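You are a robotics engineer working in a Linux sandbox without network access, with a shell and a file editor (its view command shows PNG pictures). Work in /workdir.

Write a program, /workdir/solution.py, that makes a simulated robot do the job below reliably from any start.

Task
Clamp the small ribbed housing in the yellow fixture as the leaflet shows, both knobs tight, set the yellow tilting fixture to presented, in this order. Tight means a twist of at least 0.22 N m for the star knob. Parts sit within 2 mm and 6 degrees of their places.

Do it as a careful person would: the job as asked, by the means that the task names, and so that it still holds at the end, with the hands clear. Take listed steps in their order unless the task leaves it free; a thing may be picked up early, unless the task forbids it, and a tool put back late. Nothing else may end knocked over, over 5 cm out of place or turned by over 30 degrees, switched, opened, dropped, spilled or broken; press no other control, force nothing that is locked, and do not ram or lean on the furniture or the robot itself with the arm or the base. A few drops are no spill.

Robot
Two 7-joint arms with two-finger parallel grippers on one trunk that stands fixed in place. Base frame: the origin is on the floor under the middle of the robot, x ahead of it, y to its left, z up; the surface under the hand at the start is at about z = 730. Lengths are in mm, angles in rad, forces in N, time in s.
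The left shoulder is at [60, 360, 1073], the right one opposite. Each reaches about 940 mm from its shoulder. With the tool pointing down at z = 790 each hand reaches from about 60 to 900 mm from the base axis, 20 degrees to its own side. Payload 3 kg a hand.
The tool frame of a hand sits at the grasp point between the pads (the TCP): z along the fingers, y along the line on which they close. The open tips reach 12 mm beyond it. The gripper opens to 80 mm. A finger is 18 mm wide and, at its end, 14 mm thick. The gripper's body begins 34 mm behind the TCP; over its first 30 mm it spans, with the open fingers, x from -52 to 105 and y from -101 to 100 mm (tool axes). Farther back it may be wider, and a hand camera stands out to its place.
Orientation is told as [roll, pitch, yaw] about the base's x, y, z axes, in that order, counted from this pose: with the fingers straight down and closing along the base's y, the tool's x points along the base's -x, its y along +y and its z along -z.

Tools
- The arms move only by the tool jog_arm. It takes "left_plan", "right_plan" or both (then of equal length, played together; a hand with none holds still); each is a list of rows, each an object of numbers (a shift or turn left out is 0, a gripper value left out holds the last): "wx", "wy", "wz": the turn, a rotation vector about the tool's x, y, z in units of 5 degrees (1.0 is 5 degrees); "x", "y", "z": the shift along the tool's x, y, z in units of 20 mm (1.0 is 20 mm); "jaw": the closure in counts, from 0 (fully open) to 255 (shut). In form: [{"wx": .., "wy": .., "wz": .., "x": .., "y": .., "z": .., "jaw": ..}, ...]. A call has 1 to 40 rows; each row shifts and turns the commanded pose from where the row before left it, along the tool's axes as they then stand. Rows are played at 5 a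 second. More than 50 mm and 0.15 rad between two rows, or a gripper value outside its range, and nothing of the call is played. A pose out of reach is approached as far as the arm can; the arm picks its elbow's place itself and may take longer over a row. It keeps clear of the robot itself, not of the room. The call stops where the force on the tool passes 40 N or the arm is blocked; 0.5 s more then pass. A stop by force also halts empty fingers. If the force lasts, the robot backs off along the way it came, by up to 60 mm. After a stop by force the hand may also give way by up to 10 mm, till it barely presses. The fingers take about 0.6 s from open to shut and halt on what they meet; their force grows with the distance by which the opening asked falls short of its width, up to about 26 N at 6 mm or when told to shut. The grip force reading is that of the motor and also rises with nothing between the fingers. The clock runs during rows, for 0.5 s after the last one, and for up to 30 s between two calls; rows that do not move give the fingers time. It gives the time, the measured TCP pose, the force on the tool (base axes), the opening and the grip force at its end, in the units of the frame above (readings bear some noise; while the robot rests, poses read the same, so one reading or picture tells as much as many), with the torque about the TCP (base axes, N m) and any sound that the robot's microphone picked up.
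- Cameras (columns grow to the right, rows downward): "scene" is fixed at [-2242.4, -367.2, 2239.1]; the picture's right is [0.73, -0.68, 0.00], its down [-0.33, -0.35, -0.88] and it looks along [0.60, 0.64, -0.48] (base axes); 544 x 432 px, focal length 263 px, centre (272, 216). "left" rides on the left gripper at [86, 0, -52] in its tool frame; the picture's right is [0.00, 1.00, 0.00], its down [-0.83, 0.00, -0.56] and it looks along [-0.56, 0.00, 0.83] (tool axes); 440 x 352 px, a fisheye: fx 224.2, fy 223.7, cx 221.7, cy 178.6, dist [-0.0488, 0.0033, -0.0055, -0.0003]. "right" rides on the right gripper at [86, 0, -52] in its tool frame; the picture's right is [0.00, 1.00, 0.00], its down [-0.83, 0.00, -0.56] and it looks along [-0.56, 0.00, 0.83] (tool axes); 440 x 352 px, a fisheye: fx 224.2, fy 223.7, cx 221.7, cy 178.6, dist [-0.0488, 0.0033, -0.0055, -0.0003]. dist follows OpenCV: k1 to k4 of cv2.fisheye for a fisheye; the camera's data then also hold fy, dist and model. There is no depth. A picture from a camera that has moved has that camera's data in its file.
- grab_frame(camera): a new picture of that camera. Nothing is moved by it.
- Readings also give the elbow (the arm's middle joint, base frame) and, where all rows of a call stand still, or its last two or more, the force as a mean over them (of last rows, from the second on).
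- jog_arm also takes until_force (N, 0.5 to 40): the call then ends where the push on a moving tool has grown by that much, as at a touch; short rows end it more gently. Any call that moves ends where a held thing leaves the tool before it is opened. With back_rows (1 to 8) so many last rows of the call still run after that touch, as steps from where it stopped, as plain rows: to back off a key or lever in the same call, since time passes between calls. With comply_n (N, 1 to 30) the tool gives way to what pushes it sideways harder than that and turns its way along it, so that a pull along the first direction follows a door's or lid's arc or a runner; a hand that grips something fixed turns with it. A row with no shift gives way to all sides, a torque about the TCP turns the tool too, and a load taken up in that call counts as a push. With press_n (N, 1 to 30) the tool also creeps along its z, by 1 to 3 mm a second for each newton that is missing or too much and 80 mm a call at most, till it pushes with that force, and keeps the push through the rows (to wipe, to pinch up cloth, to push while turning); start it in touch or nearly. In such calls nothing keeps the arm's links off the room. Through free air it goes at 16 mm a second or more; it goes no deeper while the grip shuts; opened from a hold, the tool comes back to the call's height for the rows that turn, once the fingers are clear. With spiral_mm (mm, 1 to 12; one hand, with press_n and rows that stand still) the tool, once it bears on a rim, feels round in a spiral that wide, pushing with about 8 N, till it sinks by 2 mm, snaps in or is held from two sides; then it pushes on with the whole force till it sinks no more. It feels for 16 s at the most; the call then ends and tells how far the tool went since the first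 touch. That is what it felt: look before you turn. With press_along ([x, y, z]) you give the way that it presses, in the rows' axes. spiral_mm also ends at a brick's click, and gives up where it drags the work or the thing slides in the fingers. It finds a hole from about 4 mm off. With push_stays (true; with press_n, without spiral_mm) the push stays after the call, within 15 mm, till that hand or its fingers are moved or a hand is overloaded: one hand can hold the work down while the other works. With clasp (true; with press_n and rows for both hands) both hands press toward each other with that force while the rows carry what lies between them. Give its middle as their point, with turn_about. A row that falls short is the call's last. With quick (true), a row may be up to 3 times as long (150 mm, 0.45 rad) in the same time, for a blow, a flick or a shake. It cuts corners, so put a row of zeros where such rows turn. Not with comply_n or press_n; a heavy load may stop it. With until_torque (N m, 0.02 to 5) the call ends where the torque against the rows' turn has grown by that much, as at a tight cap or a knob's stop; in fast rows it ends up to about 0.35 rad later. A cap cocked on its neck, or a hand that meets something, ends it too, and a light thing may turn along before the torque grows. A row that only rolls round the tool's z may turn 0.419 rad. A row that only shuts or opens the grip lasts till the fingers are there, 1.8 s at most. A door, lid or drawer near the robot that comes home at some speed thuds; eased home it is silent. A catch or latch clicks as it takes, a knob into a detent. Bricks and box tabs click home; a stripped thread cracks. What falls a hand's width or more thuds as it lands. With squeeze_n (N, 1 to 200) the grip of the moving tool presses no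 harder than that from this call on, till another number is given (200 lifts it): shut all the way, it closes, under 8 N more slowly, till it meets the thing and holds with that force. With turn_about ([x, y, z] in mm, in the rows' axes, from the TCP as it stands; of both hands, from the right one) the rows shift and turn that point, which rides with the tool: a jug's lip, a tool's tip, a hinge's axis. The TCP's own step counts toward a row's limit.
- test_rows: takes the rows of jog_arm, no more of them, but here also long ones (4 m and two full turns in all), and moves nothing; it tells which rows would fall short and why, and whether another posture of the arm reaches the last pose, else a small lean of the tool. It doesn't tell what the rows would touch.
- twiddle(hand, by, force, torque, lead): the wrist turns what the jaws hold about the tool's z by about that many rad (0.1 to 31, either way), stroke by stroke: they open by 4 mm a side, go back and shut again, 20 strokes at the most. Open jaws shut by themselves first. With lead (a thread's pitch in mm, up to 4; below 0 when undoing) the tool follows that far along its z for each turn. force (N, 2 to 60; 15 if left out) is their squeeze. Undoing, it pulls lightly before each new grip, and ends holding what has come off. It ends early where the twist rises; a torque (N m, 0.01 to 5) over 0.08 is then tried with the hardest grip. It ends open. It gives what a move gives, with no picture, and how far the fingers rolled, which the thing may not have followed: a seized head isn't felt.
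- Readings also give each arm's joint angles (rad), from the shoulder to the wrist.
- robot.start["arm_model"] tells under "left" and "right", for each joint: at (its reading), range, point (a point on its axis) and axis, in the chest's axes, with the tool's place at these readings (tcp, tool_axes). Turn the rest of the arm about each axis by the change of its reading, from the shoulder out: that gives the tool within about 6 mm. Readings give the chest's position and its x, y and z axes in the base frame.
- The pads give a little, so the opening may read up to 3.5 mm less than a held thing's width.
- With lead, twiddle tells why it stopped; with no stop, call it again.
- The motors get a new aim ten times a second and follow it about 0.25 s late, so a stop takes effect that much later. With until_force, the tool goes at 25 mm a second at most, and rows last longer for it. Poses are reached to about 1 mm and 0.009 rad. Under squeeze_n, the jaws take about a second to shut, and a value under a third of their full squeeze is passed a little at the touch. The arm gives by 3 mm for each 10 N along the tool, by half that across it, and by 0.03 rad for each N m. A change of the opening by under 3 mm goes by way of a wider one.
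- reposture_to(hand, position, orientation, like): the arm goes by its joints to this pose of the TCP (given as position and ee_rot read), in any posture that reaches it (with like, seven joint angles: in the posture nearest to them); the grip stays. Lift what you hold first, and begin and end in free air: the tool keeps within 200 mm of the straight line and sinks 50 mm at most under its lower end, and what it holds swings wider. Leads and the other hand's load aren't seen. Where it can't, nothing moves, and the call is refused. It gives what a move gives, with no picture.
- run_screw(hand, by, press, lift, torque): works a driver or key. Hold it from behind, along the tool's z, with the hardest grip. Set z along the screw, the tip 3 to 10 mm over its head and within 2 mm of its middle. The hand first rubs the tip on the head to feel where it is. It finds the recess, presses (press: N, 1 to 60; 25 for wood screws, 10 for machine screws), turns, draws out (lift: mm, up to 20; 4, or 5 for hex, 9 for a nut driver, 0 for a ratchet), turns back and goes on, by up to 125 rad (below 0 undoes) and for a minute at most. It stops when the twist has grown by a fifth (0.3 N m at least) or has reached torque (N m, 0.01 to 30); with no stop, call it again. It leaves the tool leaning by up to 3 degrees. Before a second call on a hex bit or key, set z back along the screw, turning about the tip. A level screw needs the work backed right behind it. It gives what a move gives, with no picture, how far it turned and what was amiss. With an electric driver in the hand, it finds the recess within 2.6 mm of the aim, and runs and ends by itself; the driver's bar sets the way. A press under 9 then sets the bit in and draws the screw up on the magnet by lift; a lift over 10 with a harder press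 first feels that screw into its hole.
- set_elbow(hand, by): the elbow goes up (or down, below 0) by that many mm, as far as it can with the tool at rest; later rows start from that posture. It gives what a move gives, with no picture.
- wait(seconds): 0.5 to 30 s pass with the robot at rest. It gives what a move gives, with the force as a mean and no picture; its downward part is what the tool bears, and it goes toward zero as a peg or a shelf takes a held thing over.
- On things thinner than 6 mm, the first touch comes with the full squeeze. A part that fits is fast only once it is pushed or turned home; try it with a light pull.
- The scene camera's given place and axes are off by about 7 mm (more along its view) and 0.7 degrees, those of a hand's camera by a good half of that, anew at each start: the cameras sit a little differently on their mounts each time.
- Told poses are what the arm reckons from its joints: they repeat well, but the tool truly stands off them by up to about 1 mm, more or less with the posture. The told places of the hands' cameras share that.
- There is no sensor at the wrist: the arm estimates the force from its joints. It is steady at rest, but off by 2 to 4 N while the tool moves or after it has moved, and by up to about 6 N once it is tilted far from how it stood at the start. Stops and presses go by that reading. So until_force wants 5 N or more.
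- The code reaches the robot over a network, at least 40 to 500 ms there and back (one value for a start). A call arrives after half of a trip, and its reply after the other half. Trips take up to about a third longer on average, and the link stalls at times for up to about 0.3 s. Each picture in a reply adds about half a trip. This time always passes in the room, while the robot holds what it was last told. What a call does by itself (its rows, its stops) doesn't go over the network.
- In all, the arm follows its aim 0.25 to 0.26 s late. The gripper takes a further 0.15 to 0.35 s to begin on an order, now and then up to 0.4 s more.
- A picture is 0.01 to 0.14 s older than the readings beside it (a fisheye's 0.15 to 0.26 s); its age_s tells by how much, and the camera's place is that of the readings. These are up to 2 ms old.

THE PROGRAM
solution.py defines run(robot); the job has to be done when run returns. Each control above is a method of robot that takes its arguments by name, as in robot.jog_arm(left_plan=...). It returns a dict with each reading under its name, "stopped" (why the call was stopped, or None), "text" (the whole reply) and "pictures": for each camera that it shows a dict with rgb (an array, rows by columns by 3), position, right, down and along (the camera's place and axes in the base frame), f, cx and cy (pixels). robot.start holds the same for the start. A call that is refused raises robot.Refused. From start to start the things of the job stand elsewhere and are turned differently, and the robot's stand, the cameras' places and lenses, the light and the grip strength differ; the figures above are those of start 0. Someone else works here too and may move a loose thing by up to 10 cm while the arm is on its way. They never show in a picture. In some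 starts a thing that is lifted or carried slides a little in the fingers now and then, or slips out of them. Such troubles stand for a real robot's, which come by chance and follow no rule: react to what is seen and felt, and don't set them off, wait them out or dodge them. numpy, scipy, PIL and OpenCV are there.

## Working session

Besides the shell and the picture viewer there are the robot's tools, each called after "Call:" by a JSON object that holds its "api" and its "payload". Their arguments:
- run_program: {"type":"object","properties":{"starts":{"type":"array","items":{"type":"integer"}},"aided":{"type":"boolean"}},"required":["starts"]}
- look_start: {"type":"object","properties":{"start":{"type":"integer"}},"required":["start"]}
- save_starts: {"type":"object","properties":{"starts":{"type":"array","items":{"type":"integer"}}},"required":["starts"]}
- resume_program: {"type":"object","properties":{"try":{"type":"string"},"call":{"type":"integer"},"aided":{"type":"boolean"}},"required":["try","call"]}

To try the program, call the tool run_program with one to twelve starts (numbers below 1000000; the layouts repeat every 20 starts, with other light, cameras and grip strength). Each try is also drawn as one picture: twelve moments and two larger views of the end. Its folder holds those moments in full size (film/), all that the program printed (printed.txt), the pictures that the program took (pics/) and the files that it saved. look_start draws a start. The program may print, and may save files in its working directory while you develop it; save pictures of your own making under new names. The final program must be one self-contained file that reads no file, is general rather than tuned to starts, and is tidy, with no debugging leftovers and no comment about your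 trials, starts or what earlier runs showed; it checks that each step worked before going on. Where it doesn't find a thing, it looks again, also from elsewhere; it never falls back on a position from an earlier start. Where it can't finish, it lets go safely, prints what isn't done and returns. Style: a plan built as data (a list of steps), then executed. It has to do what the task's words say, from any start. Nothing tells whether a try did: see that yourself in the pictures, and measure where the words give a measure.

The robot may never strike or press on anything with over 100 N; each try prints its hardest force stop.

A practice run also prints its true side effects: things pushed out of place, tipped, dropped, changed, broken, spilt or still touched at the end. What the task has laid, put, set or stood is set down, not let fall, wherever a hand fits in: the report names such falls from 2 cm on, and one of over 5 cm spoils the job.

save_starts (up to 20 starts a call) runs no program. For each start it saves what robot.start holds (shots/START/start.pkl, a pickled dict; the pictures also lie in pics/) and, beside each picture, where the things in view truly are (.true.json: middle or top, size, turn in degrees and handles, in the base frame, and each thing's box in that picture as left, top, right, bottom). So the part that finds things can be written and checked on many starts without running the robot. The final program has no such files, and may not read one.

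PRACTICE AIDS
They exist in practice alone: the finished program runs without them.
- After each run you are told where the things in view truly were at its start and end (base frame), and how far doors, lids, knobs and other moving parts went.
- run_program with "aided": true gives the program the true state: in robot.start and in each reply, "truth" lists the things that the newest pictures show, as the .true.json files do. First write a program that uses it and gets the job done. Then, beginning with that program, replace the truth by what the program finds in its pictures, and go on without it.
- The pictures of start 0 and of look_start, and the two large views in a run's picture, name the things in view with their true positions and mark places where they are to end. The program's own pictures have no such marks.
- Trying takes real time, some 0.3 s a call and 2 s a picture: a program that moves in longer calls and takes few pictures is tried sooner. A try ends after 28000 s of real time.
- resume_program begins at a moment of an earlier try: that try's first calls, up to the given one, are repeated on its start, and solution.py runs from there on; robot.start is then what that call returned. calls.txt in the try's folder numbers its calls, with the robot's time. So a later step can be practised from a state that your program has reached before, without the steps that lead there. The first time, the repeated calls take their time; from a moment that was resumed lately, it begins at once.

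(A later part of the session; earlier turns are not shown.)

```bash
cd /workdir/dev; cat src/25_parts.py src/30_view.py
```

```text
# ---------------------------------------------------------------- the loose parts
# A part's frame lies in the middle of its underside, with x along its length.

# `walls` hide some of the edges, `boxes` enclose the part, and `touches` are points on its top.
# A part that has fallen over is a kind of its own, of the same name, with a `righting`.
Kind = namedtuple("Kind", "name height period edges walls boxes grip_height grips touches look righting",
                  defaults=[None])
# The part is set down turned about its y; the open hand then goes through the (y, z) shifts of `shove`.
Righting = namedtuple("Righting", "turn shove")
# The least score of a kind's outline; the ranges of its brightness and yellowness against the table.
Look = namedtuple("Look", "score shade yellow")
# A grip that is not `square` serves only to bring a part out of a tight place.
Grip = namedtuple("Grip", "x yaw width square")
Thing = namedtuple("Thing", "kind pose")


def merged(*outlines, without=()):
    """The outline round several shapes, with some others cut away."""
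    canvas = np.zeros((1400, 1400), np.uint8)
    for value, shapes in ((1, outlines), (0, without)):
        for shape in shapes:
            cv2.fillPoly(canvas, [np.round(shape * 10 + 700).astype(np.int32)], value)
    contour = max(cv2.findContours(canvas, cv2.RETR_EXTERNAL, cv2.CHAIN_APPROX_NONE)[0], key=len)
    return (contour[::-4, 0] - 700) / 10


def hull(*outlines):
    return cv2.convexHull(np.vstack(outlines).astype(np.float32))[:, 0].astype(float)


def housing():
    """Open side up; +x is the end with the big bore."""
    holes = [(x, side * y) for x, y in ((-14, 22.5), (40, 21.5)) for side in (1, -1)]
    bosses = [circle(x, y, 5.8) for x, y in holes]
    tabs = mirrored([(61, 11.7), (50, 13.6), (-50, 13.6), (-61, 11.7)])
    outside = merged(hull(circle(-30, 0, 25), circle(27, 0, 28.3)), tabs)
    inside = merged(hull(circle(-30, 0, 19), circle(27, 0, 22.5)), without=bosses)
    edges = rim(outside, 44) + rim(inside[::-1], 44)
    for x, y in holes:
        edges += rim(circle(x, y, 2.3)[::-1], 44)
    for x, bore, boss in ((27, 9, 16), (-30, 6, 13)):
        edges += rim(circle(x, 0, bore)[::-1], 11) + rim(circle(x, 0, boss), 11)
    walls = both_sides(lambda side: [Box((-45, 45), (side * 20, side * 26), (11, 43)),
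                                     Box((side * 47, side * 58), (-22, 22), (11, 43))])
    boxes = [Box((-55, 55), (-28, 28), (0, 44), 24), Box((-61, 61), (-13, 13), (30, 44))]
    grips = [Grip(0, 0, 55, True), Grip(0, 180, 55, True)]
    grips += [Grip(x, yaw, 12, False) for x in (55, -55) for yaw in (90, 270)]
    touches = [(55, 0, 44), (-55, 0, 44), (0, 23.5, 44), (0, -23.5, 44)]
    return Kind("housing", 44, 360, edges, walls, boxes, 33, grips, touches,
                Look(0.48, (0.5, 9), (-9, 0.35)))


def strap():
    edges = prism(oblong((-29, 29), (-11, 11), 4), 0, 10, spacing=1.5) + rim(circle(0, 0, 4.8)[::-1], 10)
    grips = []
    for yaw in range(0, 360, 15):
        along, across, _ = apply(flat(0, 0, 0, -yaw), edges.points).T
        grips.append(Grip(0, yaw, round(2 * across[np.abs(along) < 10].max()), yaw % 180 == 0))
    touches = list(itertools.product((22, 11, -11, -22), (4, -4), [10]))
    return Kind("strap", 10, 180, edges, [], [Box((-29, 29), (-11, 11), (0, 10), 4)], 9, grips, touches,
                Look(0.55, (0.5, 9), (0.2, 9)))


def knob():
    lobes = [circle(12 * math.cos(a), 12 * math.sin(a), 6) for a in np.radians(range(30, 360, 60))]
    star = merged(circle(0, 0, 14.5), *lobes)
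    edges = prism(star, 9.5, 21, spacing=1.2) + rim(circle(0, 0, 4.5)[::-1], 21, spacing=1.0)
    edges += rim(circle(0, 0, 8.5), 0, -1, spacing=1.2) + rim(circle(0, 0, 4.5)[::-1], 0, -1, spacing=1.2)
    grips = [Grip(0, yaw, 34, True) for yaw in range(0, 360, 10)]
    walls = [Box((-13, 13), (-7, 7), (10, 20.5), pose=flat(0, 0, 0, yaw)) for yaw in (30, 90, 150)]
    walls += [Box((-5.5, 5.5), (-5.5, 5.5), (0.5, 10))]
    touches = [(*point, 21) for point in circle(0, 0, 10)[::4]]
    return Kind("knob", 21, 60, edges, walls, [post(0, 0, 17.5, (0, 21))], 17, grips, touches,
                Look(0.47, (0, 0.85), (-9, 0.3)))


HOUSING, STRAP, KNOB = housing(), strap(), knob()
STOCK = ((HOUSING, 1), (STRAP, 2), (KNOB, 2))


def resting(kind, turn):
    """A part's pose when it is turned and then lowered on to the table, its grip over the origin."""
    x, y, _ = apply(turn, (0, 0, kind.grip_height))
    return frame((-x, -y, -apply(turn, kind.edges.points)[:, 2].min())) @ turn


def fallen(kind, turn, period, grip_height, grips, touches, righting):
    pose = resting(kind, turn)
    edges = kind.edges.at(pose)
    return Kind(kind.name, edges.points[:, 2].max(), period, edges, placed(kind.walls, pose),
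                placed(kind.boxes, pose), grip_height, grips, apply(pose, touches), kind.look, righting)


def fallen_kinds():
    """The other ways in which each part can come to rest."""
    def across(width, yaws=(0, 180)):
        return [Grip(0, yaw, width, True) for yaw in yaws]

    underside = rim(hull(circle(-30, 0, 25), circle(27, 0, 28.3)), 0, -1)
    underside += rim(circle(27, 0, 9)[::-1], 0, -1) + rim(circle(-30, 0, 6)[::-1], 0, -1)
    case = HOUSING._replace(edges=HOUSING.edges + underside, grip_height=22, walls=[
        *HOUSING.walls, Box((-45, 45), (-20, 20), (1, 10))])
    kinds = [fallen(case, frame(turn=(90, 0, 0)) @ flat(0, 0, 0, yaw + side * 3.3), 360, 47, across(44),
                    [(x, side * 26.6, 22) for x in (-20, 0, 20)], Righting(0, [(18, 0), (44, 14), (74, 15)]))
             for side, yaw in ((1, 0), (-1, 180))]
    kinds.append(fallen(STRAP._replace(grip_height=5), frame(turn=(90, 0, 0)), 180, 15, across(10),
                        [(x, 11, 5) for x in (-20, -10, 10, 20)], Righting(0, [(35, 8), (42, 12), (52, 12)])))
    for yaw in range(0, 60, 15):
        rolled, top = flat(0, 0, 0, yaw), KNOB.touches
        side = apply(inverse(rolled), [(-15.5, y, 15) for y in (-4, 0, 4)])
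        kinds.append(fallen(KNOB, frame(turn=(0, 41, 0)) @ rolled, 360, 17, across(34), top, Righting(-41, [])))
        kinds.append(fallen(KNOB, frame(turn=(0, 90, 0)) @ rolled, 360, 17, across(34), side, Righting(-70, [])))
    under = [(*point, 9.5) for point in circle(0, 0, 12)[4::8]]
    return kinds + [fallen(KNOB, POINTING_DOWN, 60, 9, across(34, range(0, 360, 60)), under, Righting(-74, []))]


FALLEN = fallen_kinds()

# A seat is a part's place in the fixture's frame. `turns` are the yaws that the part may have
# there; `lead` is how far above it the part first meets its pin or stud.
Seat = namedtuple("Seat", "name kind place turns lead")
KNOB_TIGHT, KNOB_STARTED, THREAD_PITCH = HEEL_TOP + STRAP.height, STUD_TOP - 7, 1.25
ON_PINS = Seat("the housing", HOUSING, (0, 0, PAD_TOP), (-90,), PIN_TOP - PAD_TOP)
LEFT_STRAP, RIGHT_STRAP = (
    Seat(f"the {side} strap", STRAP, (0, y, HEEL_TOP), (-90, 90), STUD_TOP - HEEL_TOP)
    for side, y in (("left", STUD_Y), ("right", -STUD_Y)))
LEFT_KNOB, RIGHT_KNOB = (
    Seat(f"the {side} knob", KNOB, (0, y, KNOB_STARTED), range(0, 360, 15), STUD_TOP - KNOB_STARTED)
    for side, y in (("left", STUD_Y), ("right", -STUD_Y)))


def boxes_of(things):
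    return [box for thing in things for box in placed(thing.kind.boxes, thing.pose)]


# ---------------------------------------------------------------- pictures

class View:
    """One picture of a hand's fisheye camera."""

    def __init__(self, picture, arm, width):
        self.arm, self.width = arm, width
        self.focal = np.array([picture["f"], picture["fy"]], float)
        self.centre = np.array([picture["cx"], picture["cy"]], float) - 0.5
        self.distortion = np.r_[np.asarray(picture["dist"], float)[::-1], 1.0]
        axes = np.array([picture["right"], picture["down"], picture["along"]], float).T
        self.told = frame(picture["position"], Rotation.from_matrix(axes).as_rotvec(degrees=True))
        self.tool = self.told @ inverse(CAMERA)
        self.hand = placed(palm() + fingers(width), self.tool)
        rgb = cv2.GaussianBlur(np.asarray(picture["rgb"], np.float32), (0, 0), 0.7)
        self.size = np.array(rgb.shape[1::-1])
        table_grey = np.median(rgb[40:200:4, 90:350:4].reshape(-1, 3), axis=0)
        self.rgb = rgb / max(table_grey.mean(), 20.0)

    @property
    def camera(self):
        return self.told @ self.arm.mount

    def pixels(self, local):
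        """Where points given in the camera's axes appear."""
        off_axis = np.hypot(local[..., 0], local[..., 1]) + 1e-9
        angle = np.minimum(np.arctan2(off_axis, local[..., 2]), 1.3)
        bent = angle * np.polyval(self.distortion, angle ** 2)
        return local[..., :2] * (bent / off_axis)[..., None] * self.focal + self.centre

    def project(self, points):
        return self.pixels(apply(inverse(self.camera), points))

    def shows(self, points, blockers=(), border=4):
        """Which points are in the picture and hidden by neither the hand nor a blocker."""
        pixels = self.project(points)
        seen = np.all((pixels > border) & (pixels < self.size - 1 - border), axis=-1)
        seen &= np.linalg.norm(pixels - self.centre, axis=-1) < IMAGE_CIRCLE - border
        eye = self.camera[:3, 3]
        for box in itertools.chain(self.hand, blockers):
            seen[seen] = ~box.hides(eye, points[seen])
        return seen

    def colours(self, pixels):
        pixels = pixels.astype(np.float32)
        return cv2.remap(self.rgb, pixels[..., 0], pixels[..., 1], cv2.INTER_LINEAR,
                         borderMode=cv2.BORDER_REPLICATE)

    def facing(self, edges, pose, blockers=()):
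        """Those edges of a model at a pose that this picture can show."""
        toward = unit(apply(inverse(pose), self.camera[:3, 3]) - edges.points)
        cap, wall = (np.sum(normal * toward, axis=1) > 0 for normal in (edges.cap, edges.wall))
        edges = edges[np.where(edges.tint.any(axis=1), cap ^ wall, cap | wall)]
        return edges[self.shows(apply(pose, edges.points), blockers)]

    def trace(self, edges, to_camera):
        """The edges' pixels and their unit normals in the picture, which point inward."""
        here = self.pixels(apply(to_camera, edges.points))
        along = unit(self.pixels(apply(to_camera, edges.points + 0.3 * edges.along)) - here)
        return here, along[:, ::-1] * [1, -1]

    def contrast(self, edges, here, inward, offsets):
        """How sharply the colour changes across each edge, at these offsets from it."""
        line = here[:, None] + offsets[:, None] * inward[:, None]
        across, along = 0.75 * inward[:, None], inward[:, None, ::-1] * [1, -1]
        ahead, behind = (sum(self.colours(line + sign * across + k * along) for k in (-1, 0, 1)) / 3
                         for sign in (1, -1))
        change = (ahead - behind) / np.sqrt((ahead + behind).mean(-1, keepdims=True) / 2 + 0.05)
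        tinted = np.maximum(np.sum(change * edges.tint[:, None], axis=-1), 0)
        plain = np.sqrt(np.mean(change ** 2, axis=-1))
        return np.where(edges.tint.any(axis=1)[:, None], tinted, plain)

    def find(self, edges, to_camera, reach):
        """For each edge the nearby pixel that matches best, its normal, and a weight."""
        here, inward = self.trace(edges, to_camera)
        offsets = np.arange(-reach - 0.5, reach + 0.6, 0.5)
        strength = self.contrast(edges, here, inward, offsets)
        before, at, after = strength[:, :-2], strength[:, 1:-1], strength[:, 2:]
        merit = np.where((at > before) & (at >= after), at / (at + 4 * FAINT), 0)
        merit = merit * np.exp(-(offsets[1:-1] / reach) ** 2)
        best = np.arange(len(edges)), merit.argmax(axis=1)
        bend = np.maximum(2 * at[best] - before[best] - after[best], 1e-9)
        offset = offsets[1:-1][best[1]] + np.clip((after - before)[best] / bend / 4, -0.3, 0.3)
        weight = (merit[best] > 0) * at[best] ** 2 / (at[best] ** 2 + FAINT ** 2)
        return here + offset[:, None] * inward, inward, weight


Fit = namedtuple("Fit", "values support count")


def fit_edges(sights, to_camera, spread, reaches=(6, 4, 3, 2, 2), start=None):
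    """Adjust parameters till a model's edges lie on those in the pictures.

    `sights` pairs views with the edges that they show; `to_camera(values, view)` gives the
    model's pose in a view's camera; `spread` tells how far each value may be from zero.
    The result's support is the share of the edges that were found where they belong.
    """
    spread = np.asarray(spread, float)
    values = np.zeros(len(spread)) if start is None else np.array(start, float)
    sights = [(view, edges) for view, edges in sights if len(edges)]
    if not sights:
        return Fit(values, 0.0, 0)
    for reach in reaches:
        found = [view.find(edges, to_camera(values, view), reach) for view, edges in sights]
        target, inward, weight = (np.concatenate(column) for column in zip(*found))

        def misses(trial):
            pixels = [view.pixels(apply(to_camera(trial, view), edges.points))
                      for view, edges in sights]
            return np.sum((np.concatenate(pixels) - target) * inward, axis=1)

        miss = misses(values)
        slope = np.stack([(misses(values + step) - miss) / 0.02
                          for step in 0.02 * np.eye(len(values))], axis=1)
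        change = np.zeros(len(values))
        for _ in range(6):
            trust = weight / (1 + ((miss + slope @ change) / (0.25 * reach)) ** 2) ** 2
            change = -np.linalg.solve(slope.T * trust @ slope + np.diag(spread ** -2.0),
                                      slope.T * trust @ miss + values / spread ** 2)
        values = values + change
    support = np.mean(weight * np.exp(-(misses(values) / 0.8) ** 2))
    return Fit(values, support, len(weight))
```

```bash
cd /workdir/dev; cat src/40_find.py
```

```text
# ---------------------------------------------------------------- finding things

class Chart:
    """A level grid on which several pictures are redrawn as if seen from straight above."""

    def __init__(self, x, y, cell):
        self.cell = cell
        self.xs, self.ys = np.arange(*x, cell), np.arange(*y, cell)

    def points(self, z):
        return np.stack(np.broadcast_arrays(self.xs[:, None], self.ys, z), axis=-1)

    def blend(self, views, z, feature, blockers=()):
        """The mean of a feature of the pictures at a height; nearer views count more."""
        points, total, weights = self.points(z), 0.0, 0.0
        for view in views:
            seen = cv2.erode(view.shows(points, blockers).astype(np.uint8), np.ones((3, 3)))
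            ray = view.camera[:3, 3] - points
            weight = seen * (ray[..., 2] / np.sum(ray ** 2, axis=-1)) ** 4
            total = total + weight[..., None] * feature(view.colours(view.project(points)))
            weights = weights + weight
        return (total / np.maximum(weights, 1e-30)[..., None]).astype(np.float32), weights > 0

    def peaks(self, field, stencil, yaws, count, spacing):
        """The best places (score, x, y, yaw) of a stencil, given by yaw as points and weights."""
        scores = []
        for yaw in yaws:
            points, weights = stencil(yaw)
            cells = np.round(points[:, :2] / self.cell).astype(int)
            reach = np.abs(cells).max(axis=0)
            kernel = np.zeros((*(2 * reach + 1), field.shape[2]), np.float32)
            np.add.at(kernel, tuple((cells + reach).T), weights)
            scores.append(sum(cv2.filter2D(field[..., c], -1, kernel[..., c],
                                           borderType=cv2.BORDER_CONSTANT)
                              for c in range(field.shape[2])))
        best, which = np.max(scores, axis=0), np.argmax(scores, axis=0)
        found = []
        for _ in range(count):
            i, j = np.unravel_index(best.argmax(), best.shape)
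            found.append((best[i, j], self.xs[i], self.ys[j], yaws[which[i, j]]))
            best[np.hypot(self.xs[:, None] - self.xs[i], self.ys - self.ys[j]) < spacing] = -np.inf
        return found


def patches(*areas):
    """A stencil from rectangles (x, y, weight); each adds its mean times its weight."""
    grids = [Chart(x, y, 1.5).points(0).reshape(-1, 3) for x, y, _ in areas]
    weights = np.concatenate([np.full(len(grid), area[2] / len(grid))
                              for grid, area in zip(grids, areas)])
    return lambda yaw: (apply(flat(0, 0, 0, yaw), np.vstack(grids)), weights[:, None])


def yellowness(colours):
    share = (colours @ YELLOW) / (colours.mean(axis=-1) + 0.1)
    return np.clip((share[..., None] - 0.2) / 0.25, 0, 1)


def brightness(colours):
    return np.log(colours[..., :1] + 0.05)


def spot_fixture(views):
    """The fixture's rough pose, from its yellow plate, or None."""
    chart = Chart((200, 1000), (-700, 700), 4.0)
    field, _ = chart.blend(views, TABLE + PLATE_TOP, yellowness)
    plate = patches(((-52, 52), (-120, 120), 1), ((-76, -56), (-120, 120), -0.5),
                    ((56, 76), (-120, 120), -0.25), ((-50, -25), (124, 144), -0.125),
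                    ((-50, -25), (-144, -124), -0.125))
    score, x, y, yaw = chart.peaks(field, plate, np.arange(-45, 46, 3), 1, 0)[0]
    return flat(x, y, TABLE, yaw) if score > 0.4 else None


def fit_cameras(views, fixture):
    """How one arm's camera sits on its mount, and where the fixture is, from views of it."""
    mount, pose = np.eye(4), fixture
    for _ in range(2):
        blockers = placed(FIXTURE_BLOCKERS, pose)
        sights = [(view, view.facing(FIXTURE_EDGES, pose, blockers)) for view in views]
        start = np.r_[mount[:3, 3], turn_of(mount), np.zeros(4)]
        level = flat(*pose[:2, 3], TABLE, yaw_of(pose))
        fit = fit_edges(sights, lambda v, view: inverse(view.told @ nudge(v)) @ level @ flat(*v[6:]),
                        (4, 4, 4, 0.5, 0.5, 0.5, 10, 10, 0.5, 3), (12, 9, 6, 4, 3, 2, 2), start)
        mount, pose = nudge(fit.values), level @ flat(*fit.values[6:])
    return mount, pose, fit.support


def fit_on_table(views, edges, pose, blockers, spread, reaches, within=np.eye(4)):
    """Shift and turn a thing on the table till it fits the pictures. Returns pose and fit."""
    def moved(values):
        return flat(*(pose[:3, 3] + [*values[:2], 0]), values[2]) @ frame(turn=turn_of(pose))

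    sights = [(view, view.facing(edges, pose @ within, blockers)) for view in views]
    fit = fit_edges(sights, lambda values, view: inverse(view.camera) @ moved(values) @ within,
                    spread, reaches)
    return moved(fit.values), fit


def spot_leaflets(views, fixture):
    """The poses of the leaflets, from the feet of their bright faces."""
    chart = Chart((450, 1120), (-1000, 700), 4.0)
    blockers = fixture_boxes(fixture)
    field, seen = chart.blend(views, TABLE, brightness, blockers)
    table = np.median(field[seen & (np.linalg.norm(chart.points(TABLE) - fixture[:3, 3], axis=-1) < 280)])
    field = np.clip((field - table - 0.15) / 0.12, -1, 1) * seen[..., None]
    width = LEAFLET_HALF_WIDTH
    foot = patches(((2, 24), (-width, width), 0.25), ((24, 120), (-width, width), 0.25),
                   ((-24, -2), (-width, width), -0.4),
                   ((2, 24), (width, width + 50), -0.05), ((2, 24), (-width - 50, -width), -0.05))
    found = []
    for score, x, y, yaw in chart.peaks(field, foot, np.arange(-30, 31, 2), 3, 1.8 * width):
        pose, fit = fit_on_table(views, LEAFLET_EDGES, flat(x, y, TABLE, yaw), blockers, (10, 20, 2),
                                 (12, 9, 6, 4, 3), LEAFLET_FACE)
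        if score > 0.58:
            found.append(pose)
    return found


def edge_directions(colours):
    """For each cell, the direction of its edge as a doubled angle; shorter for a faint edge."""
    smooth = cv2.GaussianBlur(np.sqrt(np.maximum(colours, 0)), (0, 0), 0.6)
    dx, dy = np.gradient(smooth, axis=(0, 1))
    xx, yy, xy = (dx * dx).mean(-1), (dy * dy).mean(-1), (dx * dy).mean(-1)
    return np.stack([xx - yy, 2 * xy], axis=-1) / (xx + yy + 0.015 ** 2)[..., None]


def outline_stencil(edges):
    def stencil(yaw):
        turn = flat(0, 0, 0, yaw)
        along = apply(turn, edges.along)
        weights = np.c_[along[:, 1] ** 2 - along[:, 0] ** 2, -2 * along[:, 0] * along[:, 1]]
        return apply(turn, edges.points), weights / len(edges)
    return stencil


def has_its_colour(views, kind, pose):
    """Whether the top of what lies at a pose has a kind's colour, as against the table round it."""
    top, table = (np.mean([np.median(view.colours(view.project(apply(pose, points))[None])[0], axis=0)
                           for view in views], axis=0)
                  for points in (kind.touches, [(*point, 0) for point in circle(0, 0, 45)]))
    shade = (top / table).mean()
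    yellow = (top / table) @ YELLOW / shade
    return all(low < value < high for value, (low, high) in zip((shade, yellow), kind.look[1:]))


def spot_parts(views, kind, chart, blockers):
    """The parts of a kind that lie on the table in these pictures, the clearest first."""
    field, _ = chart.blend(views, TABLE + kind.height, edge_directions, blockers)
    stencil = outline_stencil(kind.edges[kind.edges.points[:, 2] == kind.height])
    found = []
    for score, x, y, yaw in chart.peaks(field, stencil, np.arange(0, kind.period, 6), 5, 30):
        pose = flat(x, y, TABLE, yaw)
        showing = [view for view in views if view.shows(raised(pose, kind.height)[None, :3, 3], blockers)[0]]
        nearest = sorted(showing, key=lambda view: apart(view.camera, pose)[0])[:3]
        if score > kind.look.score and nearest and has_its_colour(nearest, kind, pose):
            close = apart(nearest[0].camera, pose)[0] < 240
            pose, _ = fit_on_table(nearest, kind.edges, pose, blockers + placed(kind.walls, pose),
                                   (2, 2, 4), (6, 4, 3, 2, 2) if close else (3, 2, 2))
            found.append(Thing(kind, pose))
    return found


def fit_near(view, edges, pose, blockers, spread, reaches=(6, 4, 3, 2, 2)):
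    """Move a model a little, in its own axes, till it fits a picture. Returns pose and fit."""
    camera = inverse(view.camera)
    fit = fit_edges([(view, view.facing(edges, pose, blockers))],
                    lambda values, _: camera @ pose @ nudge(values), spread, reaches)
    return pose @ nudge(fit.values), fit


def tilt_seen(views, fixture):
    """By how many degrees the fixture's plate is tilted."""
    def fitted(guess):
        sights = [(view, view.facing(PLATE_EDGES, fixture @ tilted(guess))) for view in views]
        fit = fit_edges(sights, lambda v, view: inverse(view.camera) @ fixture @ tilted(guess + v[0]) @ frame(v[1:]),
                        (4, 1, 1, 0.5))
        return fit.support, guess + fit.values[0]

    return max(map(fitted, np.arange(0, LEVER_TRAVEL + 1, 5)))[1]


def agreement(view, edges, poses):
    """How well a model's edges run along those of a picture, for many poses in the camera's axes."""
    field = cv2.GaussianBlur(edge_directions(view.rgb), (0, 0), 2.0)
    here, ahead = (view.pixels(points @ poses[:, :3, :3].transpose(0, 2, 1) + poses[:, None, :3, 3])
                   for points in (edges.points, edges.points + 0.3 * edges.along))
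    right, down = np.moveaxis(unit(ahead - here), -1, 0)
    seen = cv2.remap(field, here.astype(np.float32), None, cv2.INTER_LINEAR)
    return np.mean(seen[..., 0] * (right ** 2 - down ** 2) - seen[..., 1] * 2 * right * down, axis=1)


SLIDES = np.array([(x, y, z, 0, pitch, 0) for x in np.arange(-12, 12.1, 1.5) for y in (-1, 0, 1)
                   for z in np.arange(-6, 15.1, 1.5) for pitch in range(-9, 10, 3)])
SLIDE_POSES = np.array([nudge(slide) for slide in SLIDES])


def fit_in_hand(view, kind, held):
    """A held part's pose in the tool's frame, and its fit; it may have slid since it was `held`."""
    camera = inverse(CAMERA @ view.arm.mount)
    spread = (6, 1.5, 6, 1.5, 6, 2 if kind.period > 90 else 15)

    def shown(values):
        pose = view.tool @ nudge(values) @ held
        return view.facing(kind.edges, pose, placed(kind.walls, pose))

    def fitted(values, reaches):
        return fit_edges([(view, shown(values))], lambda v, _: camera @ nudge(v) @ held,
                         spread, reaches, values)

    scores = agreement(view, shown(np.zeros(6)), camera @ SLIDE_POSES @ held)
    fits = []
    for _ in range(4):
        slide = SLIDES[scores.argmax()]
        fits.append(fitted(slide, (6, 4, 3, 3, 2)))
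        scores[np.linalg.norm((SLIDES - slide) * [1, 1, 1, 0, 0.5, 0], axis=1) < 3.5] = -1
    fit = fitted(max(fits, key=lambda fit: fit.support).values, (3, 2, 2))
    return nudge(fit.values) @ held, fit
```

```bash
cd /workdir/dev; cat src/50_arm.py
```

```text
# ---------------------------------------------------------------- the arms

SHOULDERS = {"left": (60.0, 360.0, 1073.0), "right": (60.0, -360.0, 1073.0)}
TWIST_RANGE = {"left": (-209.0, 119.0), "right": (-119.0, 209.0)}
WRIST_REACH, FLANGE_DEPTH, WRIST_OFFSET = 714.0, 207.0, 88.0
UPPER_ARM, FOREARM, FOREARM_CRANK = 326.6, 392.8, 12.1
# Balls round the forearm: how far back from the wrist, how far toward the other arm, and radius.
FOREARM_BALLS = np.array([(0, 0, 65), (0, 85, 62), (75, 80, 55), (150, 55, 60), (220, 0, 70)])
TWIST_MARGIN = 14.0
TOUCH = 8.0


def tool_at(x, y, z, yaw=0.0, pitch=0.0):
    """A pose of the tool. With yaw and pitch zero it points down, the camera toward -x."""
    return flat(x, y, z, yaw) @ frame(turn=(0, pitch, 0)) @ POINTING_DOWN


def row_between(a, b):
    step = inverse(a) @ b
    values = np.r_[step[:3, 3] / 20, turn_of(step) / 5]
    return dict(zip(("x", "y", "z", "wx", "wy", "wz"), map(float, values)))


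def jaw_row(width):
    return {"jaw": int(np.clip(round(255 * (1 - width / FULLY_OPEN)), 0, 255))}


class Arm:
    """One arm: its reach, its pose as far as it is known, and its calls to the robot."""

    def __init__(self, robot, side):
        self.robot, self.side = robot, side
        self.shoulder = np.array(SHOULDERS[side])
        self.mount = np.eye(4)
        self.bias = np.zeros(3)
        self.reading = dict(robot.start)
        self.shunned = []
        self.pose = self.measured()

    def read(self, name):
        return np.array(self.reading[f"{self.side}_{name}"], float)

    @property
    def width(self):
        return float(self.read("gripper_width"))

    def measured(self):
        turn = Rotation.from_euler("xyz", self.read("ee_rot")).as_rotvec(degrees=True)
        return frame(self.read("position") + self.bias, turn) @ POINTING_DOWN

    def wrist(self, pose):
        """The wrist's place, and how far the last joint is turned, for poses of the tool."""
        x, y, z, tip = np.moveaxis(np.asarray(pose)[..., :3, :], -1, 0)
        flange = tip - FLANGE_DEPTH * z
        a, b = (np.sum((self.shoulder - flange) * axis, axis=-1) for axis in (x, y))
        inward = unit(a[..., None] * x + b[..., None] * y)
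        middle = np.mean(TWIST_RANGE[self.side])
        return flange + WRIST_OFFSET * inward, middle + wrapped(np.degrees(np.arctan2(b, a)) - middle)

    def forearm(self, poses):
        """The centres of the forearm's balls for poses of the tool, with the elbow up."""
        wrist, z = self.wrist(poses)[0], poses[:, :3, 2]
        for _ in range(2):
            span = np.linalg.norm(self.shoulder - wrist, axis=1, keepdims=True)
            line = (self.shoulder - wrist) / span
            cosine = (span ** 2 + FOREARM ** 2 - UPPER_ARM ** 2) / (2 * span * FOREARM)
            rise = np.arccos(np.clip(cosine, -1, 1)) + math.radians(FOREARM_CRANK)
            back = line * np.cos(rise) + unit(UP - line * line[:, 2:]) * np.sin(rise)
            across = unit(np.cross(back, z))
            wrist = poses[:, :3, 3] - FLANGE_DEPTH * z + WRIST_OFFSET * np.cross(z, across)
        axes = np.stack([back, np.sign(self.shoulder[1]) * across], axis=1)
        return wrist[:, None] + FOREARM_BALLS[:, :2] @ axes

    def stretch(self, pose):
        return np.linalg.norm(self.wrist(pose)[0] - self.shoulder, axis=-1)

    def reaches(self, pose, slack=0.0):
        low, high = TWIST_RANGE[self.side]
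        twist, margin = self.wrist(pose)[1], TWIST_MARGIN - slack
        return ((self.stretch(pose) <= WRIST_REACH + slack / 3)
                & (twist >= low + margin) & (twist <= high - margin))

    def shuns(self, poses):
        """Which poses are close to one that the arm has failed to come to."""
        close = np.zeros(len(poses), bool)
        for failed in self.shunned:
            close |= np.linalg.norm((poses - failed)[:, :3] * [50, 50, 50, 1], axis=(1, 2)) < 20
        return close

    def clearances(self, poses, balls, boxes):
        """For each pose of the tool, the least gap between the boxes and the forearm or the balls
        that the tool carries."""
        poses = np.asarray(poses)
        centres = balls[:, :3] @ poses[:, :3, :3].transpose(0, 2, 1) + poses[:, None, :3, 3]
        centres = np.concatenate([centres, self.forearm(poses)], axis=1)
        radii = np.r_[balls[:, 3], FOREARM_BALLS[:, 2]]
        least = np.full(len(poses), 40.0)
        for box in boxes:
            near = np.linalg.norm(centres - box.middle[:3, 3], axis=-1) < (
                np.linalg.norm(box.half) + radii + least[:, None])
            gaps = np.full(near.shape, np.inf)
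            gaps[near] = box.distance(centres[near])
            least = np.minimum(least, (gaps - radii).min(axis=1))
        return least

    def drawn_in(self, pose):
        """The pose, moved level toward the shoulder as far as the arm's length asks."""
        for _ in range(200):
            if self.stretch(pose) <= WRIST_REACH - 5:
                break
            toward = (self.shoulder - self.wrist(pose)[0]) * [1, 1, 0]
            pose = shifted(pose, 3 * unit(toward))
        return pose

    def coordinates(self, pose):
        """Position, swing away from upright, and the yaw that the last joint's range allows."""
        axis = pose[:3, 2]
        swing = unit(np.cross(axis, UP)) * math.degrees(math.acos(np.clip(-axis[2], -1, 1)))
        yaw = yaw_of(frame(turn=-swing) @ pose @ POINTING_DOWN)
        wrist, twist = self.wrist(pose)
        about = math.degrees(math.atan2(*(wrist - self.shoulder)[1::-1])) + twist
        return np.r_[pose[:3, 3], swing, about + wrapped(yaw - about)]

    def path(self, poses, step=40.0, turn=7.0):
        """Poses from the first of these through the others, in small steps."""
        path = [poses[0]]
        for a, b in itertools.pairwise(map(self.coordinates, poses)):
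            angle = np.linalg.norm((b - a)[3:6]) + abs((b - a)[6])
            count = math.ceil(max(np.linalg.norm((b - a)[:3]) / step, angle / turn) - 1e-3)
            for c in np.linspace(a, b, count + 1)[1:]:
                path.append(frame(c[:3], c[3:6]) @ tool_at(0, 0, 0, c[6]))
        return path

    def call(self, control, **arguments):
        try:
            reply = getattr(self.robot, control)(**arguments)
        except self.robot.Refused as refusal:
            raise Trouble(f"the {self.side} arm refused a call: {refusal}") from refusal
        self.reading.update(reply)
        return reply

    def play(self, rows, **options):
        """Play rows. Returns why they were stopped, or None."""
        for first in range(0, len(rows), 40):
            plan = {f"{self.side}_plan": rows[first:first + 40]}
            stopped = self.call("jog_arm", **plan, **options)["stopped"]
            if stopped:
                self.pose = self.measured()
                if "left the tool" in stopped:
                    raise Trouble(f"something slipped from the {self.side} hand")
                if "blocked" in stopped:
                    raise Blocked(f"the {self.side} arm was blocked")
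                return stopped
        return None

    def glide(self, *poses, step=40.0, turn=7.0, **options):
        """Go straight through these poses. Returns why the move was stopped, or None."""
        path = self.path([self.pose, *poses], step, turn)
        if len(path) < 2:
            return None
        stopped = self.play([row_between(a, b) for a, b in itertools.pairwise(path)] + [{}], **options)
        if not stopped:
            distance, angle = apart(self.measured(), path[-1])
            if distance > 8 or angle > 3:
                self.pose = self.measured()
                raise Blocked(f"the {self.side} arm fell {distance:.0f} mm short of its pose")
            self.pose = path[-1]
        return stopped

    def go(self, *poses, **options):
        """Like glide, where nothing should be in the way."""
        stopped = self.glide(*poses, **options)
        if stopped:
            raise Blocked(f"the {self.side} arm was stopped: {stopped}")

    def feel(self, goal, step=5.0):
        """Go gently toward a pose till something bears against the tool. Returns the distance left."""
        for _ in range(4):
            before = self.pose
            if not self.glide(goal, step=step, until_force=TOUCH) or apart(before, self.pose)[0] < 2:
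                break
        return apart(self.pose, goal)[0]

    def slide_on(self, goal):
        """Lower a held part over its pin or stud; if it lands on the tip, feel round for the hole."""
        self.feel(raised(goal, -5), step=3)
        if self.pose[2, 3] - goal[2, 3] > 3:
            self.play([{}] * 3, press_n=TOUCH, spiral_mm=4, press_along=(-self.pose[2, :3]).tolist())
            self.pose = self.measured()
        return self.pose[2, 3] - goal[2, 3] <= 3 and distance_between(self.pose, goal) < 4.5

    def could_follow(self, poses):
        """Ask the robot whether the arm can go from here through these poses."""
        path = self.path([self.pose, *poses], 250.0, 45.0)
        rows = [row_between(a, b) for a, b in itertools.pairwise(path)][:40] or [{}]
        try:
            reply = self.robot.test_rows(**{f"{self.side}_plan": rows})
        except self.robot.Refused:
            return False
        return "short" not in reply["text"]

    def set_jaws(self, width):
        self.play([jaw_row(width), {}, {}])
        return self.width

    def roll(self, angle, rate, jaws=None, **options):
        """Roll about the tool's z, advancing as a right-hand thread would; first set the jaws."""
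        count = math.ceil(abs(angle) / rate - 1e-6)
        step = flat(0, 0, THREAD_PITCH * angle / 360 / max(count, 1), angle / max(count, 1))
        rows = [row_between(np.eye(4), step)] * count
        stopped = self.play(([] if jaws is None else [jaw_row(jaws), {}]) + rows + [{}], **options)
        if not stopped:
            self.pose = self.pose @ np.linalg.matrix_power(step, count)
        return stopped

    def look(self):
        """A new picture; the camera's place also tells the tool's pose best."""
        picture = self.call("grab_frame", camera=self.side)["pictures"][self.side]
        view = View(picture, self, self.width)
        self.pose = view.tool
        self.bias = self.pose[:3, 3] - self.read("position")
        return view


def table_up_to(height):
    return Box((200, 1400), (-1400, 1400), (TABLE - 300, TABLE + height))


# Ways up from a pose: straight, or drifting to one side by so much for each mm of height.
ASCENTS = [UP] + [(*point, 1.0) for drift in (0.2, 0.5) for point in circle(0, 0, drift)[::6]]


def route(arm, start, goal, balls, boxes):
    """Poses that lead from start to goal: up, across as low as is clear, and down. Or None."""
    across = boxes + [table_up_to(LOOSE_HEIGHT)]

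    def clear(poses, things, gap):
        path = arm.path(poses, 10.0, 5.0)
        return (arm.reaches(path, slack=10.0)[1:-1].all()
                and arm.clearances(path, balls, things).min() >= gap)

    def top_of(pose, z, ascents, margin):
        height = z - pose[2, 3]
        tops = [arm.drawn_in(shifted(pose, height * np.array(way))) for way in ascents] if height > 0 else [pose]
        gap = min(arm.clearances([pose], balls, boxes)[0] - 18 / margin, margin / 3)
        free = itertools.compress(tops, arm.clearances(tops, balls, across) >= margin)
        return next((top for top in free if clear([pose, top], boxes, gap)), None)

    heights = np.arange(min(start[2, 3], goal[2, 3]), TABLE + 440, 20.0)
    for (ascents, margin), z in itertools.product(((ASCENTS[:1], 12), (ASCENTS, 12), (ASCENTS, 5)), heights):
        first, last = top_of(start, z, ascents, margin), top_of(goal, z, ascents, margin)
        if first is not None and last is not None:
            middle = (arm.coordinates(first) + arm.coordinates(last)) / 2
            halfway = arm.drawn_in(frame(middle[:3], middle[3:6]) @ tool_at(0, 0, 0, middle[6]))
            if clear([first, halfway, last], across, margin):
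                return [first, halfway, last, goal]
    return None
```

```bash
cd /workdir/dev; cat src/60_grasp.py src/70_bench.py
```

```text
# ---------------------------------------------------------------- choosing grasps

# `held` is the part's pose in the tool's frame; `opening` is the jaws' width on the way in.
Grasp = namedtuple("Grasp", "cost arm thing grip held opening")
# A carry ends on the part's seat or, if not `seated`, on the table. If it has a `trail` of tool
# poses, the part is not lifted but drawn along by a fingertip.
Carry = namedtuple("Carry", "cost grasp destination seated trail", defaults=[()])
PAD_MIDDLE = frame((0, 0, 5))
TILTS = (0, 5, -5, 10, -10, 15, -15, 20, -20, 25, -25, 30, -30, 37, -37, 45, -45)
LEAST_GAP, EASY_GAP, HOVER = 2.5, 9.0, 60.0
DETOUR_COST, DRAG_COST = 6.0, 14.0
DRAG_STEP = 8.0


def approach_gaps(arm, poses, opening, boxes, own=()):
    """How much room the hand has on the upright way down to each pose; less if out of reach.

    Only the fingers may come near the table and the boxes in `own`.
    """
    beyond = np.maximum(arm.stretch(poses) - WRIST_REACH, 0)
    possible = arm.reaches(poses) & arm.reaches(raised(poses, HOVER)) & ~arm.shuns(poses)
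    gaps = np.where(possible, EASY_GAP, -15 - beyond)
    checks = [(0, BODY_BALLS, [table_up_to(3), *own])]
    checks += [(height, hand_balls(opening), boxes) for height in np.linspace(0, HOVER, 4)]
    for height, balls, things in checks:
        possible = gaps >= LEAST_GAP
        gaps[possible] = np.minimum(gaps[possible],
                                    arm.clearances(raised(poses[possible], height), balls, things))
    return gaps


def approach_costs(arm, poses, opening, boxes, own=()):
    """Zero for a pose that is easy to come to, infinite for one that is not possible."""
    gaps = approach_gaps(arm, poses, opening, boxes, own)
    strain = np.maximum(arm.stretch(poses) - WRIST_REACH + 24, 0) / 15
    crossing = np.maximum(-poses[:, 1, 3] / arm.shoulder[1], 0)
    return np.where(gaps >= LEAST_GAP, 0.15 * (EASY_GAP - gaps) ** 2 + strain + crossing, np.inf)


@functools.cache
def hold(grip_height, grip, tilt):
    """A part's pose in the tool's frame; the tool is tilted about the line on which it closes."""
    slant = math.radians(abs(tilt))
    height = max(grip_height, 2 + 7 * math.cos(slant) + 9 * math.sin(slant))
    return PAD_MIDDLE @ inverse(tool_at(grip.x, 0, height, grip.yaw, tilt))


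def grasps(arms, thing, boxes, square=True):
    """The ways to take a thing from the table, the easiest first."""
    found, grips = [], [grip for grip in thing.kind.grips if grip.square == square]
    for arm, width in itertools.product(arms, sorted({grip.width for grip in grips})):
        choices = [(grip, tilt) for grip in grips if grip.width == width for tilt in TILTS]
        holds = [hold(thing.kind.grip_height, *choice) for choice in choices]
        openings = [min(width + spare, FULLY_OPEN) for spare in (24, 13)]
        costs = np.array([approach_costs(arm, thing.pose @ inverse(holds), opening, boxes, boxes_of([thing]))
                          for opening in openings]) + [[0], [0.7]]
        found += [Grasp(cost.min() + abs(tilt) / 10, arm, thing, grip, held, openings[cost.argmin()])
                  for cost, held, (grip, tilt) in zip(costs.T, holds, choices) if cost.min() < np.inf]
    return sorted(found, key=lambda grasp: grasp.cost)


def release_width(width):
    return min(width + 16, FULLY_OPEN)


def carries(options, destinations, boxes, seated, count):
    """The easiest few ways to bring a thing to one of the destinations with one of the grasps."""
    found = []
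    for grasp in options:
        if len(found) >= count and grasp.cost >= found[count - 1].cost:
            break
        poses = np.asarray(destinations) @ inverse(grasp.held)
        costs = (approach_costs(grasp.arm, poses, release_width(grasp.grip.width), boxes)
                 + np.abs(grasp.arm.wrist(poses)[1]) / 400)
        if costs.min() < np.inf:
            found.append(Carry(grasp.cost + costs.min(), grasp, destinations[costs.argmin()], seated))
            found.sort(key=lambda carry: carry.cost)
    return found[:count]


def free_spots(arms, fixture, boxes):
    """Roomy places on the table before and beside the fixture, the nearest to both arms first."""
    spots = apply(fixture, Chart((-280, 41), (-320, 321), 40.0).points(0).reshape(-1, 3))
    room = np.min([box.distance(spots + 10 * UP) for box in boxes], axis=0)
    spots = spots[(room > 85) & (spots[:, 0] > 370)]
    return sorted(spots, key=lambda spot: max(np.linalg.norm(spot - arm.shoulder) for arm in arms))


def detours(arms, options, seats, fixture, boxes):
    """Ways to bring a thing to a place on the table from which it can go to its seat."""
    kind = options[0].thing.kind
    for spot in free_spots(arms, fixture, boxes)[:4]:
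        stops = [flat(*spot, yaw) for yaw in range(0, kind.period, kind.period // 6)]
        stops = [stop @ flat(0, 0, 0, yaw) for stop in stops
                 if any(carry.cost < DETOUR_COST for carry in carries(
                     grasps(arms, Thing(kind, stop), boxes), seats, boxes, True, 1))
                 for yaw in range(0, 360, kind.period)]
        found = carries(options, stops, boxes, False, 3) if stops else []
        if found:
            return [carry._replace(cost=carry.cost + DETOUR_COST) for carry in found]
    return []


FINGERTIP = Grip(0, 0, 0, False)


def fingertip_on(point, slants):
    """Poses of the tool, slanted by (yaw, pitch, roll), with the shut fingers' lowest corner on a point."""
    poses = np.tile(POINTING_DOWN, (len(slants), 1, 1))
    poses[:, :3, :3] = Rotation.from_euler("ZYX", slants, degrees=True).as_matrix() @ POINTING_DOWN[:3, :3]
    corners = list(itertools.product((9, -9), (14, -14), [12])) @ poses[:, :3, :3].transpose(0, 2, 1)
    poses[:, :3, 3] = point - corners[np.arange(len(poses)), corners[..., 2].argmin(axis=1)]
    return poses


def roomiest(arm, point, slants, boxes, own):
    """The indices of the slants that leave the hand most room over a point, and their gaps."""
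    gaps = approach_gaps(arm, fingertip_on(point, slants), 0, boxes, own)
    gaps[np.abs(slants[:, 1:]).min(axis=1) < 6] = -np.inf
    best = np.argsort(-gaps, kind="stable")[:20]
    return best, gaps[best]


def scattered(slants, by):
    """Ten of each slant: itself and nine that differ a little."""
    noise = np.random.default_rng(0).normal(0, by, (len(slants), 10, 3))
    return (slants[:, None] + noise * (np.arange(10) > 0)[:, None]).reshape(-1, 3)


def ways_to_touch(arm, point, boxes, own):
    """Slants with which a fingertip can rest on a point, found by narrowing a random search."""
    slants = np.random.default_rng(0).uniform((-180, -45, -32), (180, 45, 32), (1500, 3))
    for scatter in (8, 6, 4, 3, 2):
        slants = scattered(slants[roomiest(arm, point, slants, boxes, own)[0]], scatter)
    best, gaps = roomiest(arm, point, slants, boxes, own)
    return slants[best[gaps >= LEAST_GAP]], gaps[0]


def trail_of(arm, point, slants, heading, thing, boxes):
    """The longest run of poses in which the fingertip draws a thing along; the hand may pivot."""
    body = np.vstack([box.balls(5) for box in boxes_of([thing])])
    trails, shifts = slants[:, None], np.outer(np.arange(0, 240, DRAG_STEP), heading)
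    for shift in shifts[1:]:
        slants = scattered(trails[:, -1], 1.5)
        own = placed(boxes_of([thing]), frame(shift))
        best, gaps = roomiest(arm, point + shift, slants, boxes, own)
        best = best[gaps >= LEAST_GAP]
        room = min((box.distance(body[:, :3] + shift) - body[:, 3]).min() for box in boxes)
        if not len(best) or room < 4:
            break
        trails = np.concatenate([trails[best // 10], slants[best, None]], axis=1)
    return fingertip_on(point + shifts[:trails.shape[1]], trails[0])


def drags(arms, thing, fixture, boxes):
    """Ways to draw a thing along the table with one fingertip, to where it can be gripped."""
    kind, starts, trails = thing.kind, [], []
    for touch, arm in itertools.product(kind.touches, arms):
        point = apply(thing.pose, touch)
        slants, gap = ways_to_touch(arm, point, boxes, boxes_of([thing]))
        starts += [(gap, arm, point, slants)] if len(slants) else []
    starts.sort(key=lambda start: -start[0])
    for turn in range(0, 360, 30):
        heading = (fixture @ flat(0, 0, 0, turn))[:3, 0]
        # A knob topples unless it is touched behind its middle.
        usable = [start for start in starts
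                  if kind is not KNOB or (start[2] - thing.pose[:3, 3]) @ heading < -9]
        ways = [(trail_of(arm, point, slants, heading, thing, boxes), arm, heading)
                for _, arm, point, slants in usable[:2]]
        trails += sorted(ways, key=lambda way: len(way[0]))[-1:]
    found = []
    for steps, (trail, arm, heading) in itertools.product((3, 5, 8, 12, 16, 20, 25), trails):
        if steps < len(trail) and not any(carry.cost < DRAG_COST + 3 for carry in found):
            there = Thing(kind, shifted(thing.pose, steps * DRAG_STEP * heading))
            grasp = Grasp(0, arm, thing, FINGERTIP, inverse(trail[0]) @ thing.pose, 0)
            found += [Carry(DRAG_COST + then.cost, grasp, there.pose, False, trail[:steps + 1])
                      for square in (True, False) for then in grasps(arms, there, boxes, square)[:1]]
    return found


def easiest_carry(arms, bench, seat):
    """The easiest way to bring a part to a seat or, failing that, to a better place. Or None."""
    seats = [bench.fixture @ flat(*seat.place, turn) for turn in seat.turns]

    def straight(thing, boxes):
        return carries(grasps(arms, thing, boxes), seats, boxes, True, 1)

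    def by_detour(thing, boxes):
        rough = [grasp._replace(cost=grasp.cost + 1) for grasp in grasps(arms, thing, boxes, False)]
        options = sorted(grasps(arms, thing, boxes) + rough, key=lambda grasp: grasp.cost)
        return detours(arms, options, seats, bench.fixture, boxes) if options else []

    def by_drag(thing, boxes):
        return drags(arms, thing, bench.fixture, boxes)

    found = []
    for ways, worth in ((straight, 0), (by_detour, DETOUR_COST), (by_drag, DRAG_COST + 3)):
        for thing in bench.loose:
            if thing.kind is seat.kind and not any(carry.cost < worth for carry in found):
                found += ways(thing, bench.boxes(without=thing))
    return min(found, key=lambda carry: carry.cost, default=None)


# ---------------------------------------------------------------- what stands where

class Bench:
    """What is known of the table: the fixture, the leaflets, and the parts, loose or seated."""

    def __init__(self):
        self.fixture = None
        self.leaflets, self.loose, self.seated = [], [], {}

    def standing(self):
        leaflets = [box for pose in self.leaflets for box in placed(LEAFLET, pose)]
        return fixture_boxes(self.fixture) + leaflets + boxes_of(self.seated.values())

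    def boxes(self, without=None):
        return self.standing() + boxes_of(thing for thing in self.loose if thing is not without)

    def forget(self, gone):
        self.loose = [thing for thing in self.loose if thing is not gone]

    def due(self, kind):
        """How many parts of a kind should be lying on the table."""
        stock = next(count for other, count in STOCK if other is kind)
        return stock - sum(thing.kind is kind for thing in self.seated.values())

    def lacks(self, kind):
        return sum(thing.kind is kind for thing in self.loose) < self.due(kind)

    def notice(self, views, around, reach):
        """Bring the loose parts up to date with what some pictures show round a place."""
        chart = Chart(*((middle - reach, middle + reach) for middle in around[:2, 3]), 2.0)
        loose = []
        for kind in (kind for kind, _ in STOCK if self.due(kind)):
            seen = spot_parts(views, kind, chart, self.standing())

            def remoteness(thing):
                return min((distance_between(thing.pose, other.pose) for other in seen), default=np.inf)

            unseen = [thing for thing in self.loose if thing.kind is kind and remoteness(thing) > 20]
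            loose += (seen + sorted(unseen, key=remoteness, reverse=True))[:self.due(kind)]
        self.loose = loose

    def lying_at(self, kind, pose):
        """The loose part that lies about at a pose, turned as near to it as its symmetry allows."""
        for thing in self.loose:
            turn = wrapped(yaw_of(thing.pose) - yaw_of(pose), kind.period)
            if thing.kind is kind and distance_between(thing.pose, pose) < 12 and abs(turn) < 15:
                return thing, flat(*thing.pose[:3, 3], yaw_of(pose) + turn)
        return None, None

    def fixture_in(self, view, hidden_by=()):
        """The fixture's pose as one picture shows it; this cancels the arm's own small errors."""
        blockers = placed(FIXTURE_BLOCKERS, self.fixture) + boxes_of([*self.seated.values(), *hidden_by])
        pose, fit = fit_near(view, FIXTURE_EDGES, self.fixture, blockers, (1, 1, 0.7, 0.15, 0.15, 0.2), (4, 3, 2, 2))
        return pose if fit.support > 0.4 else self.fixture
```

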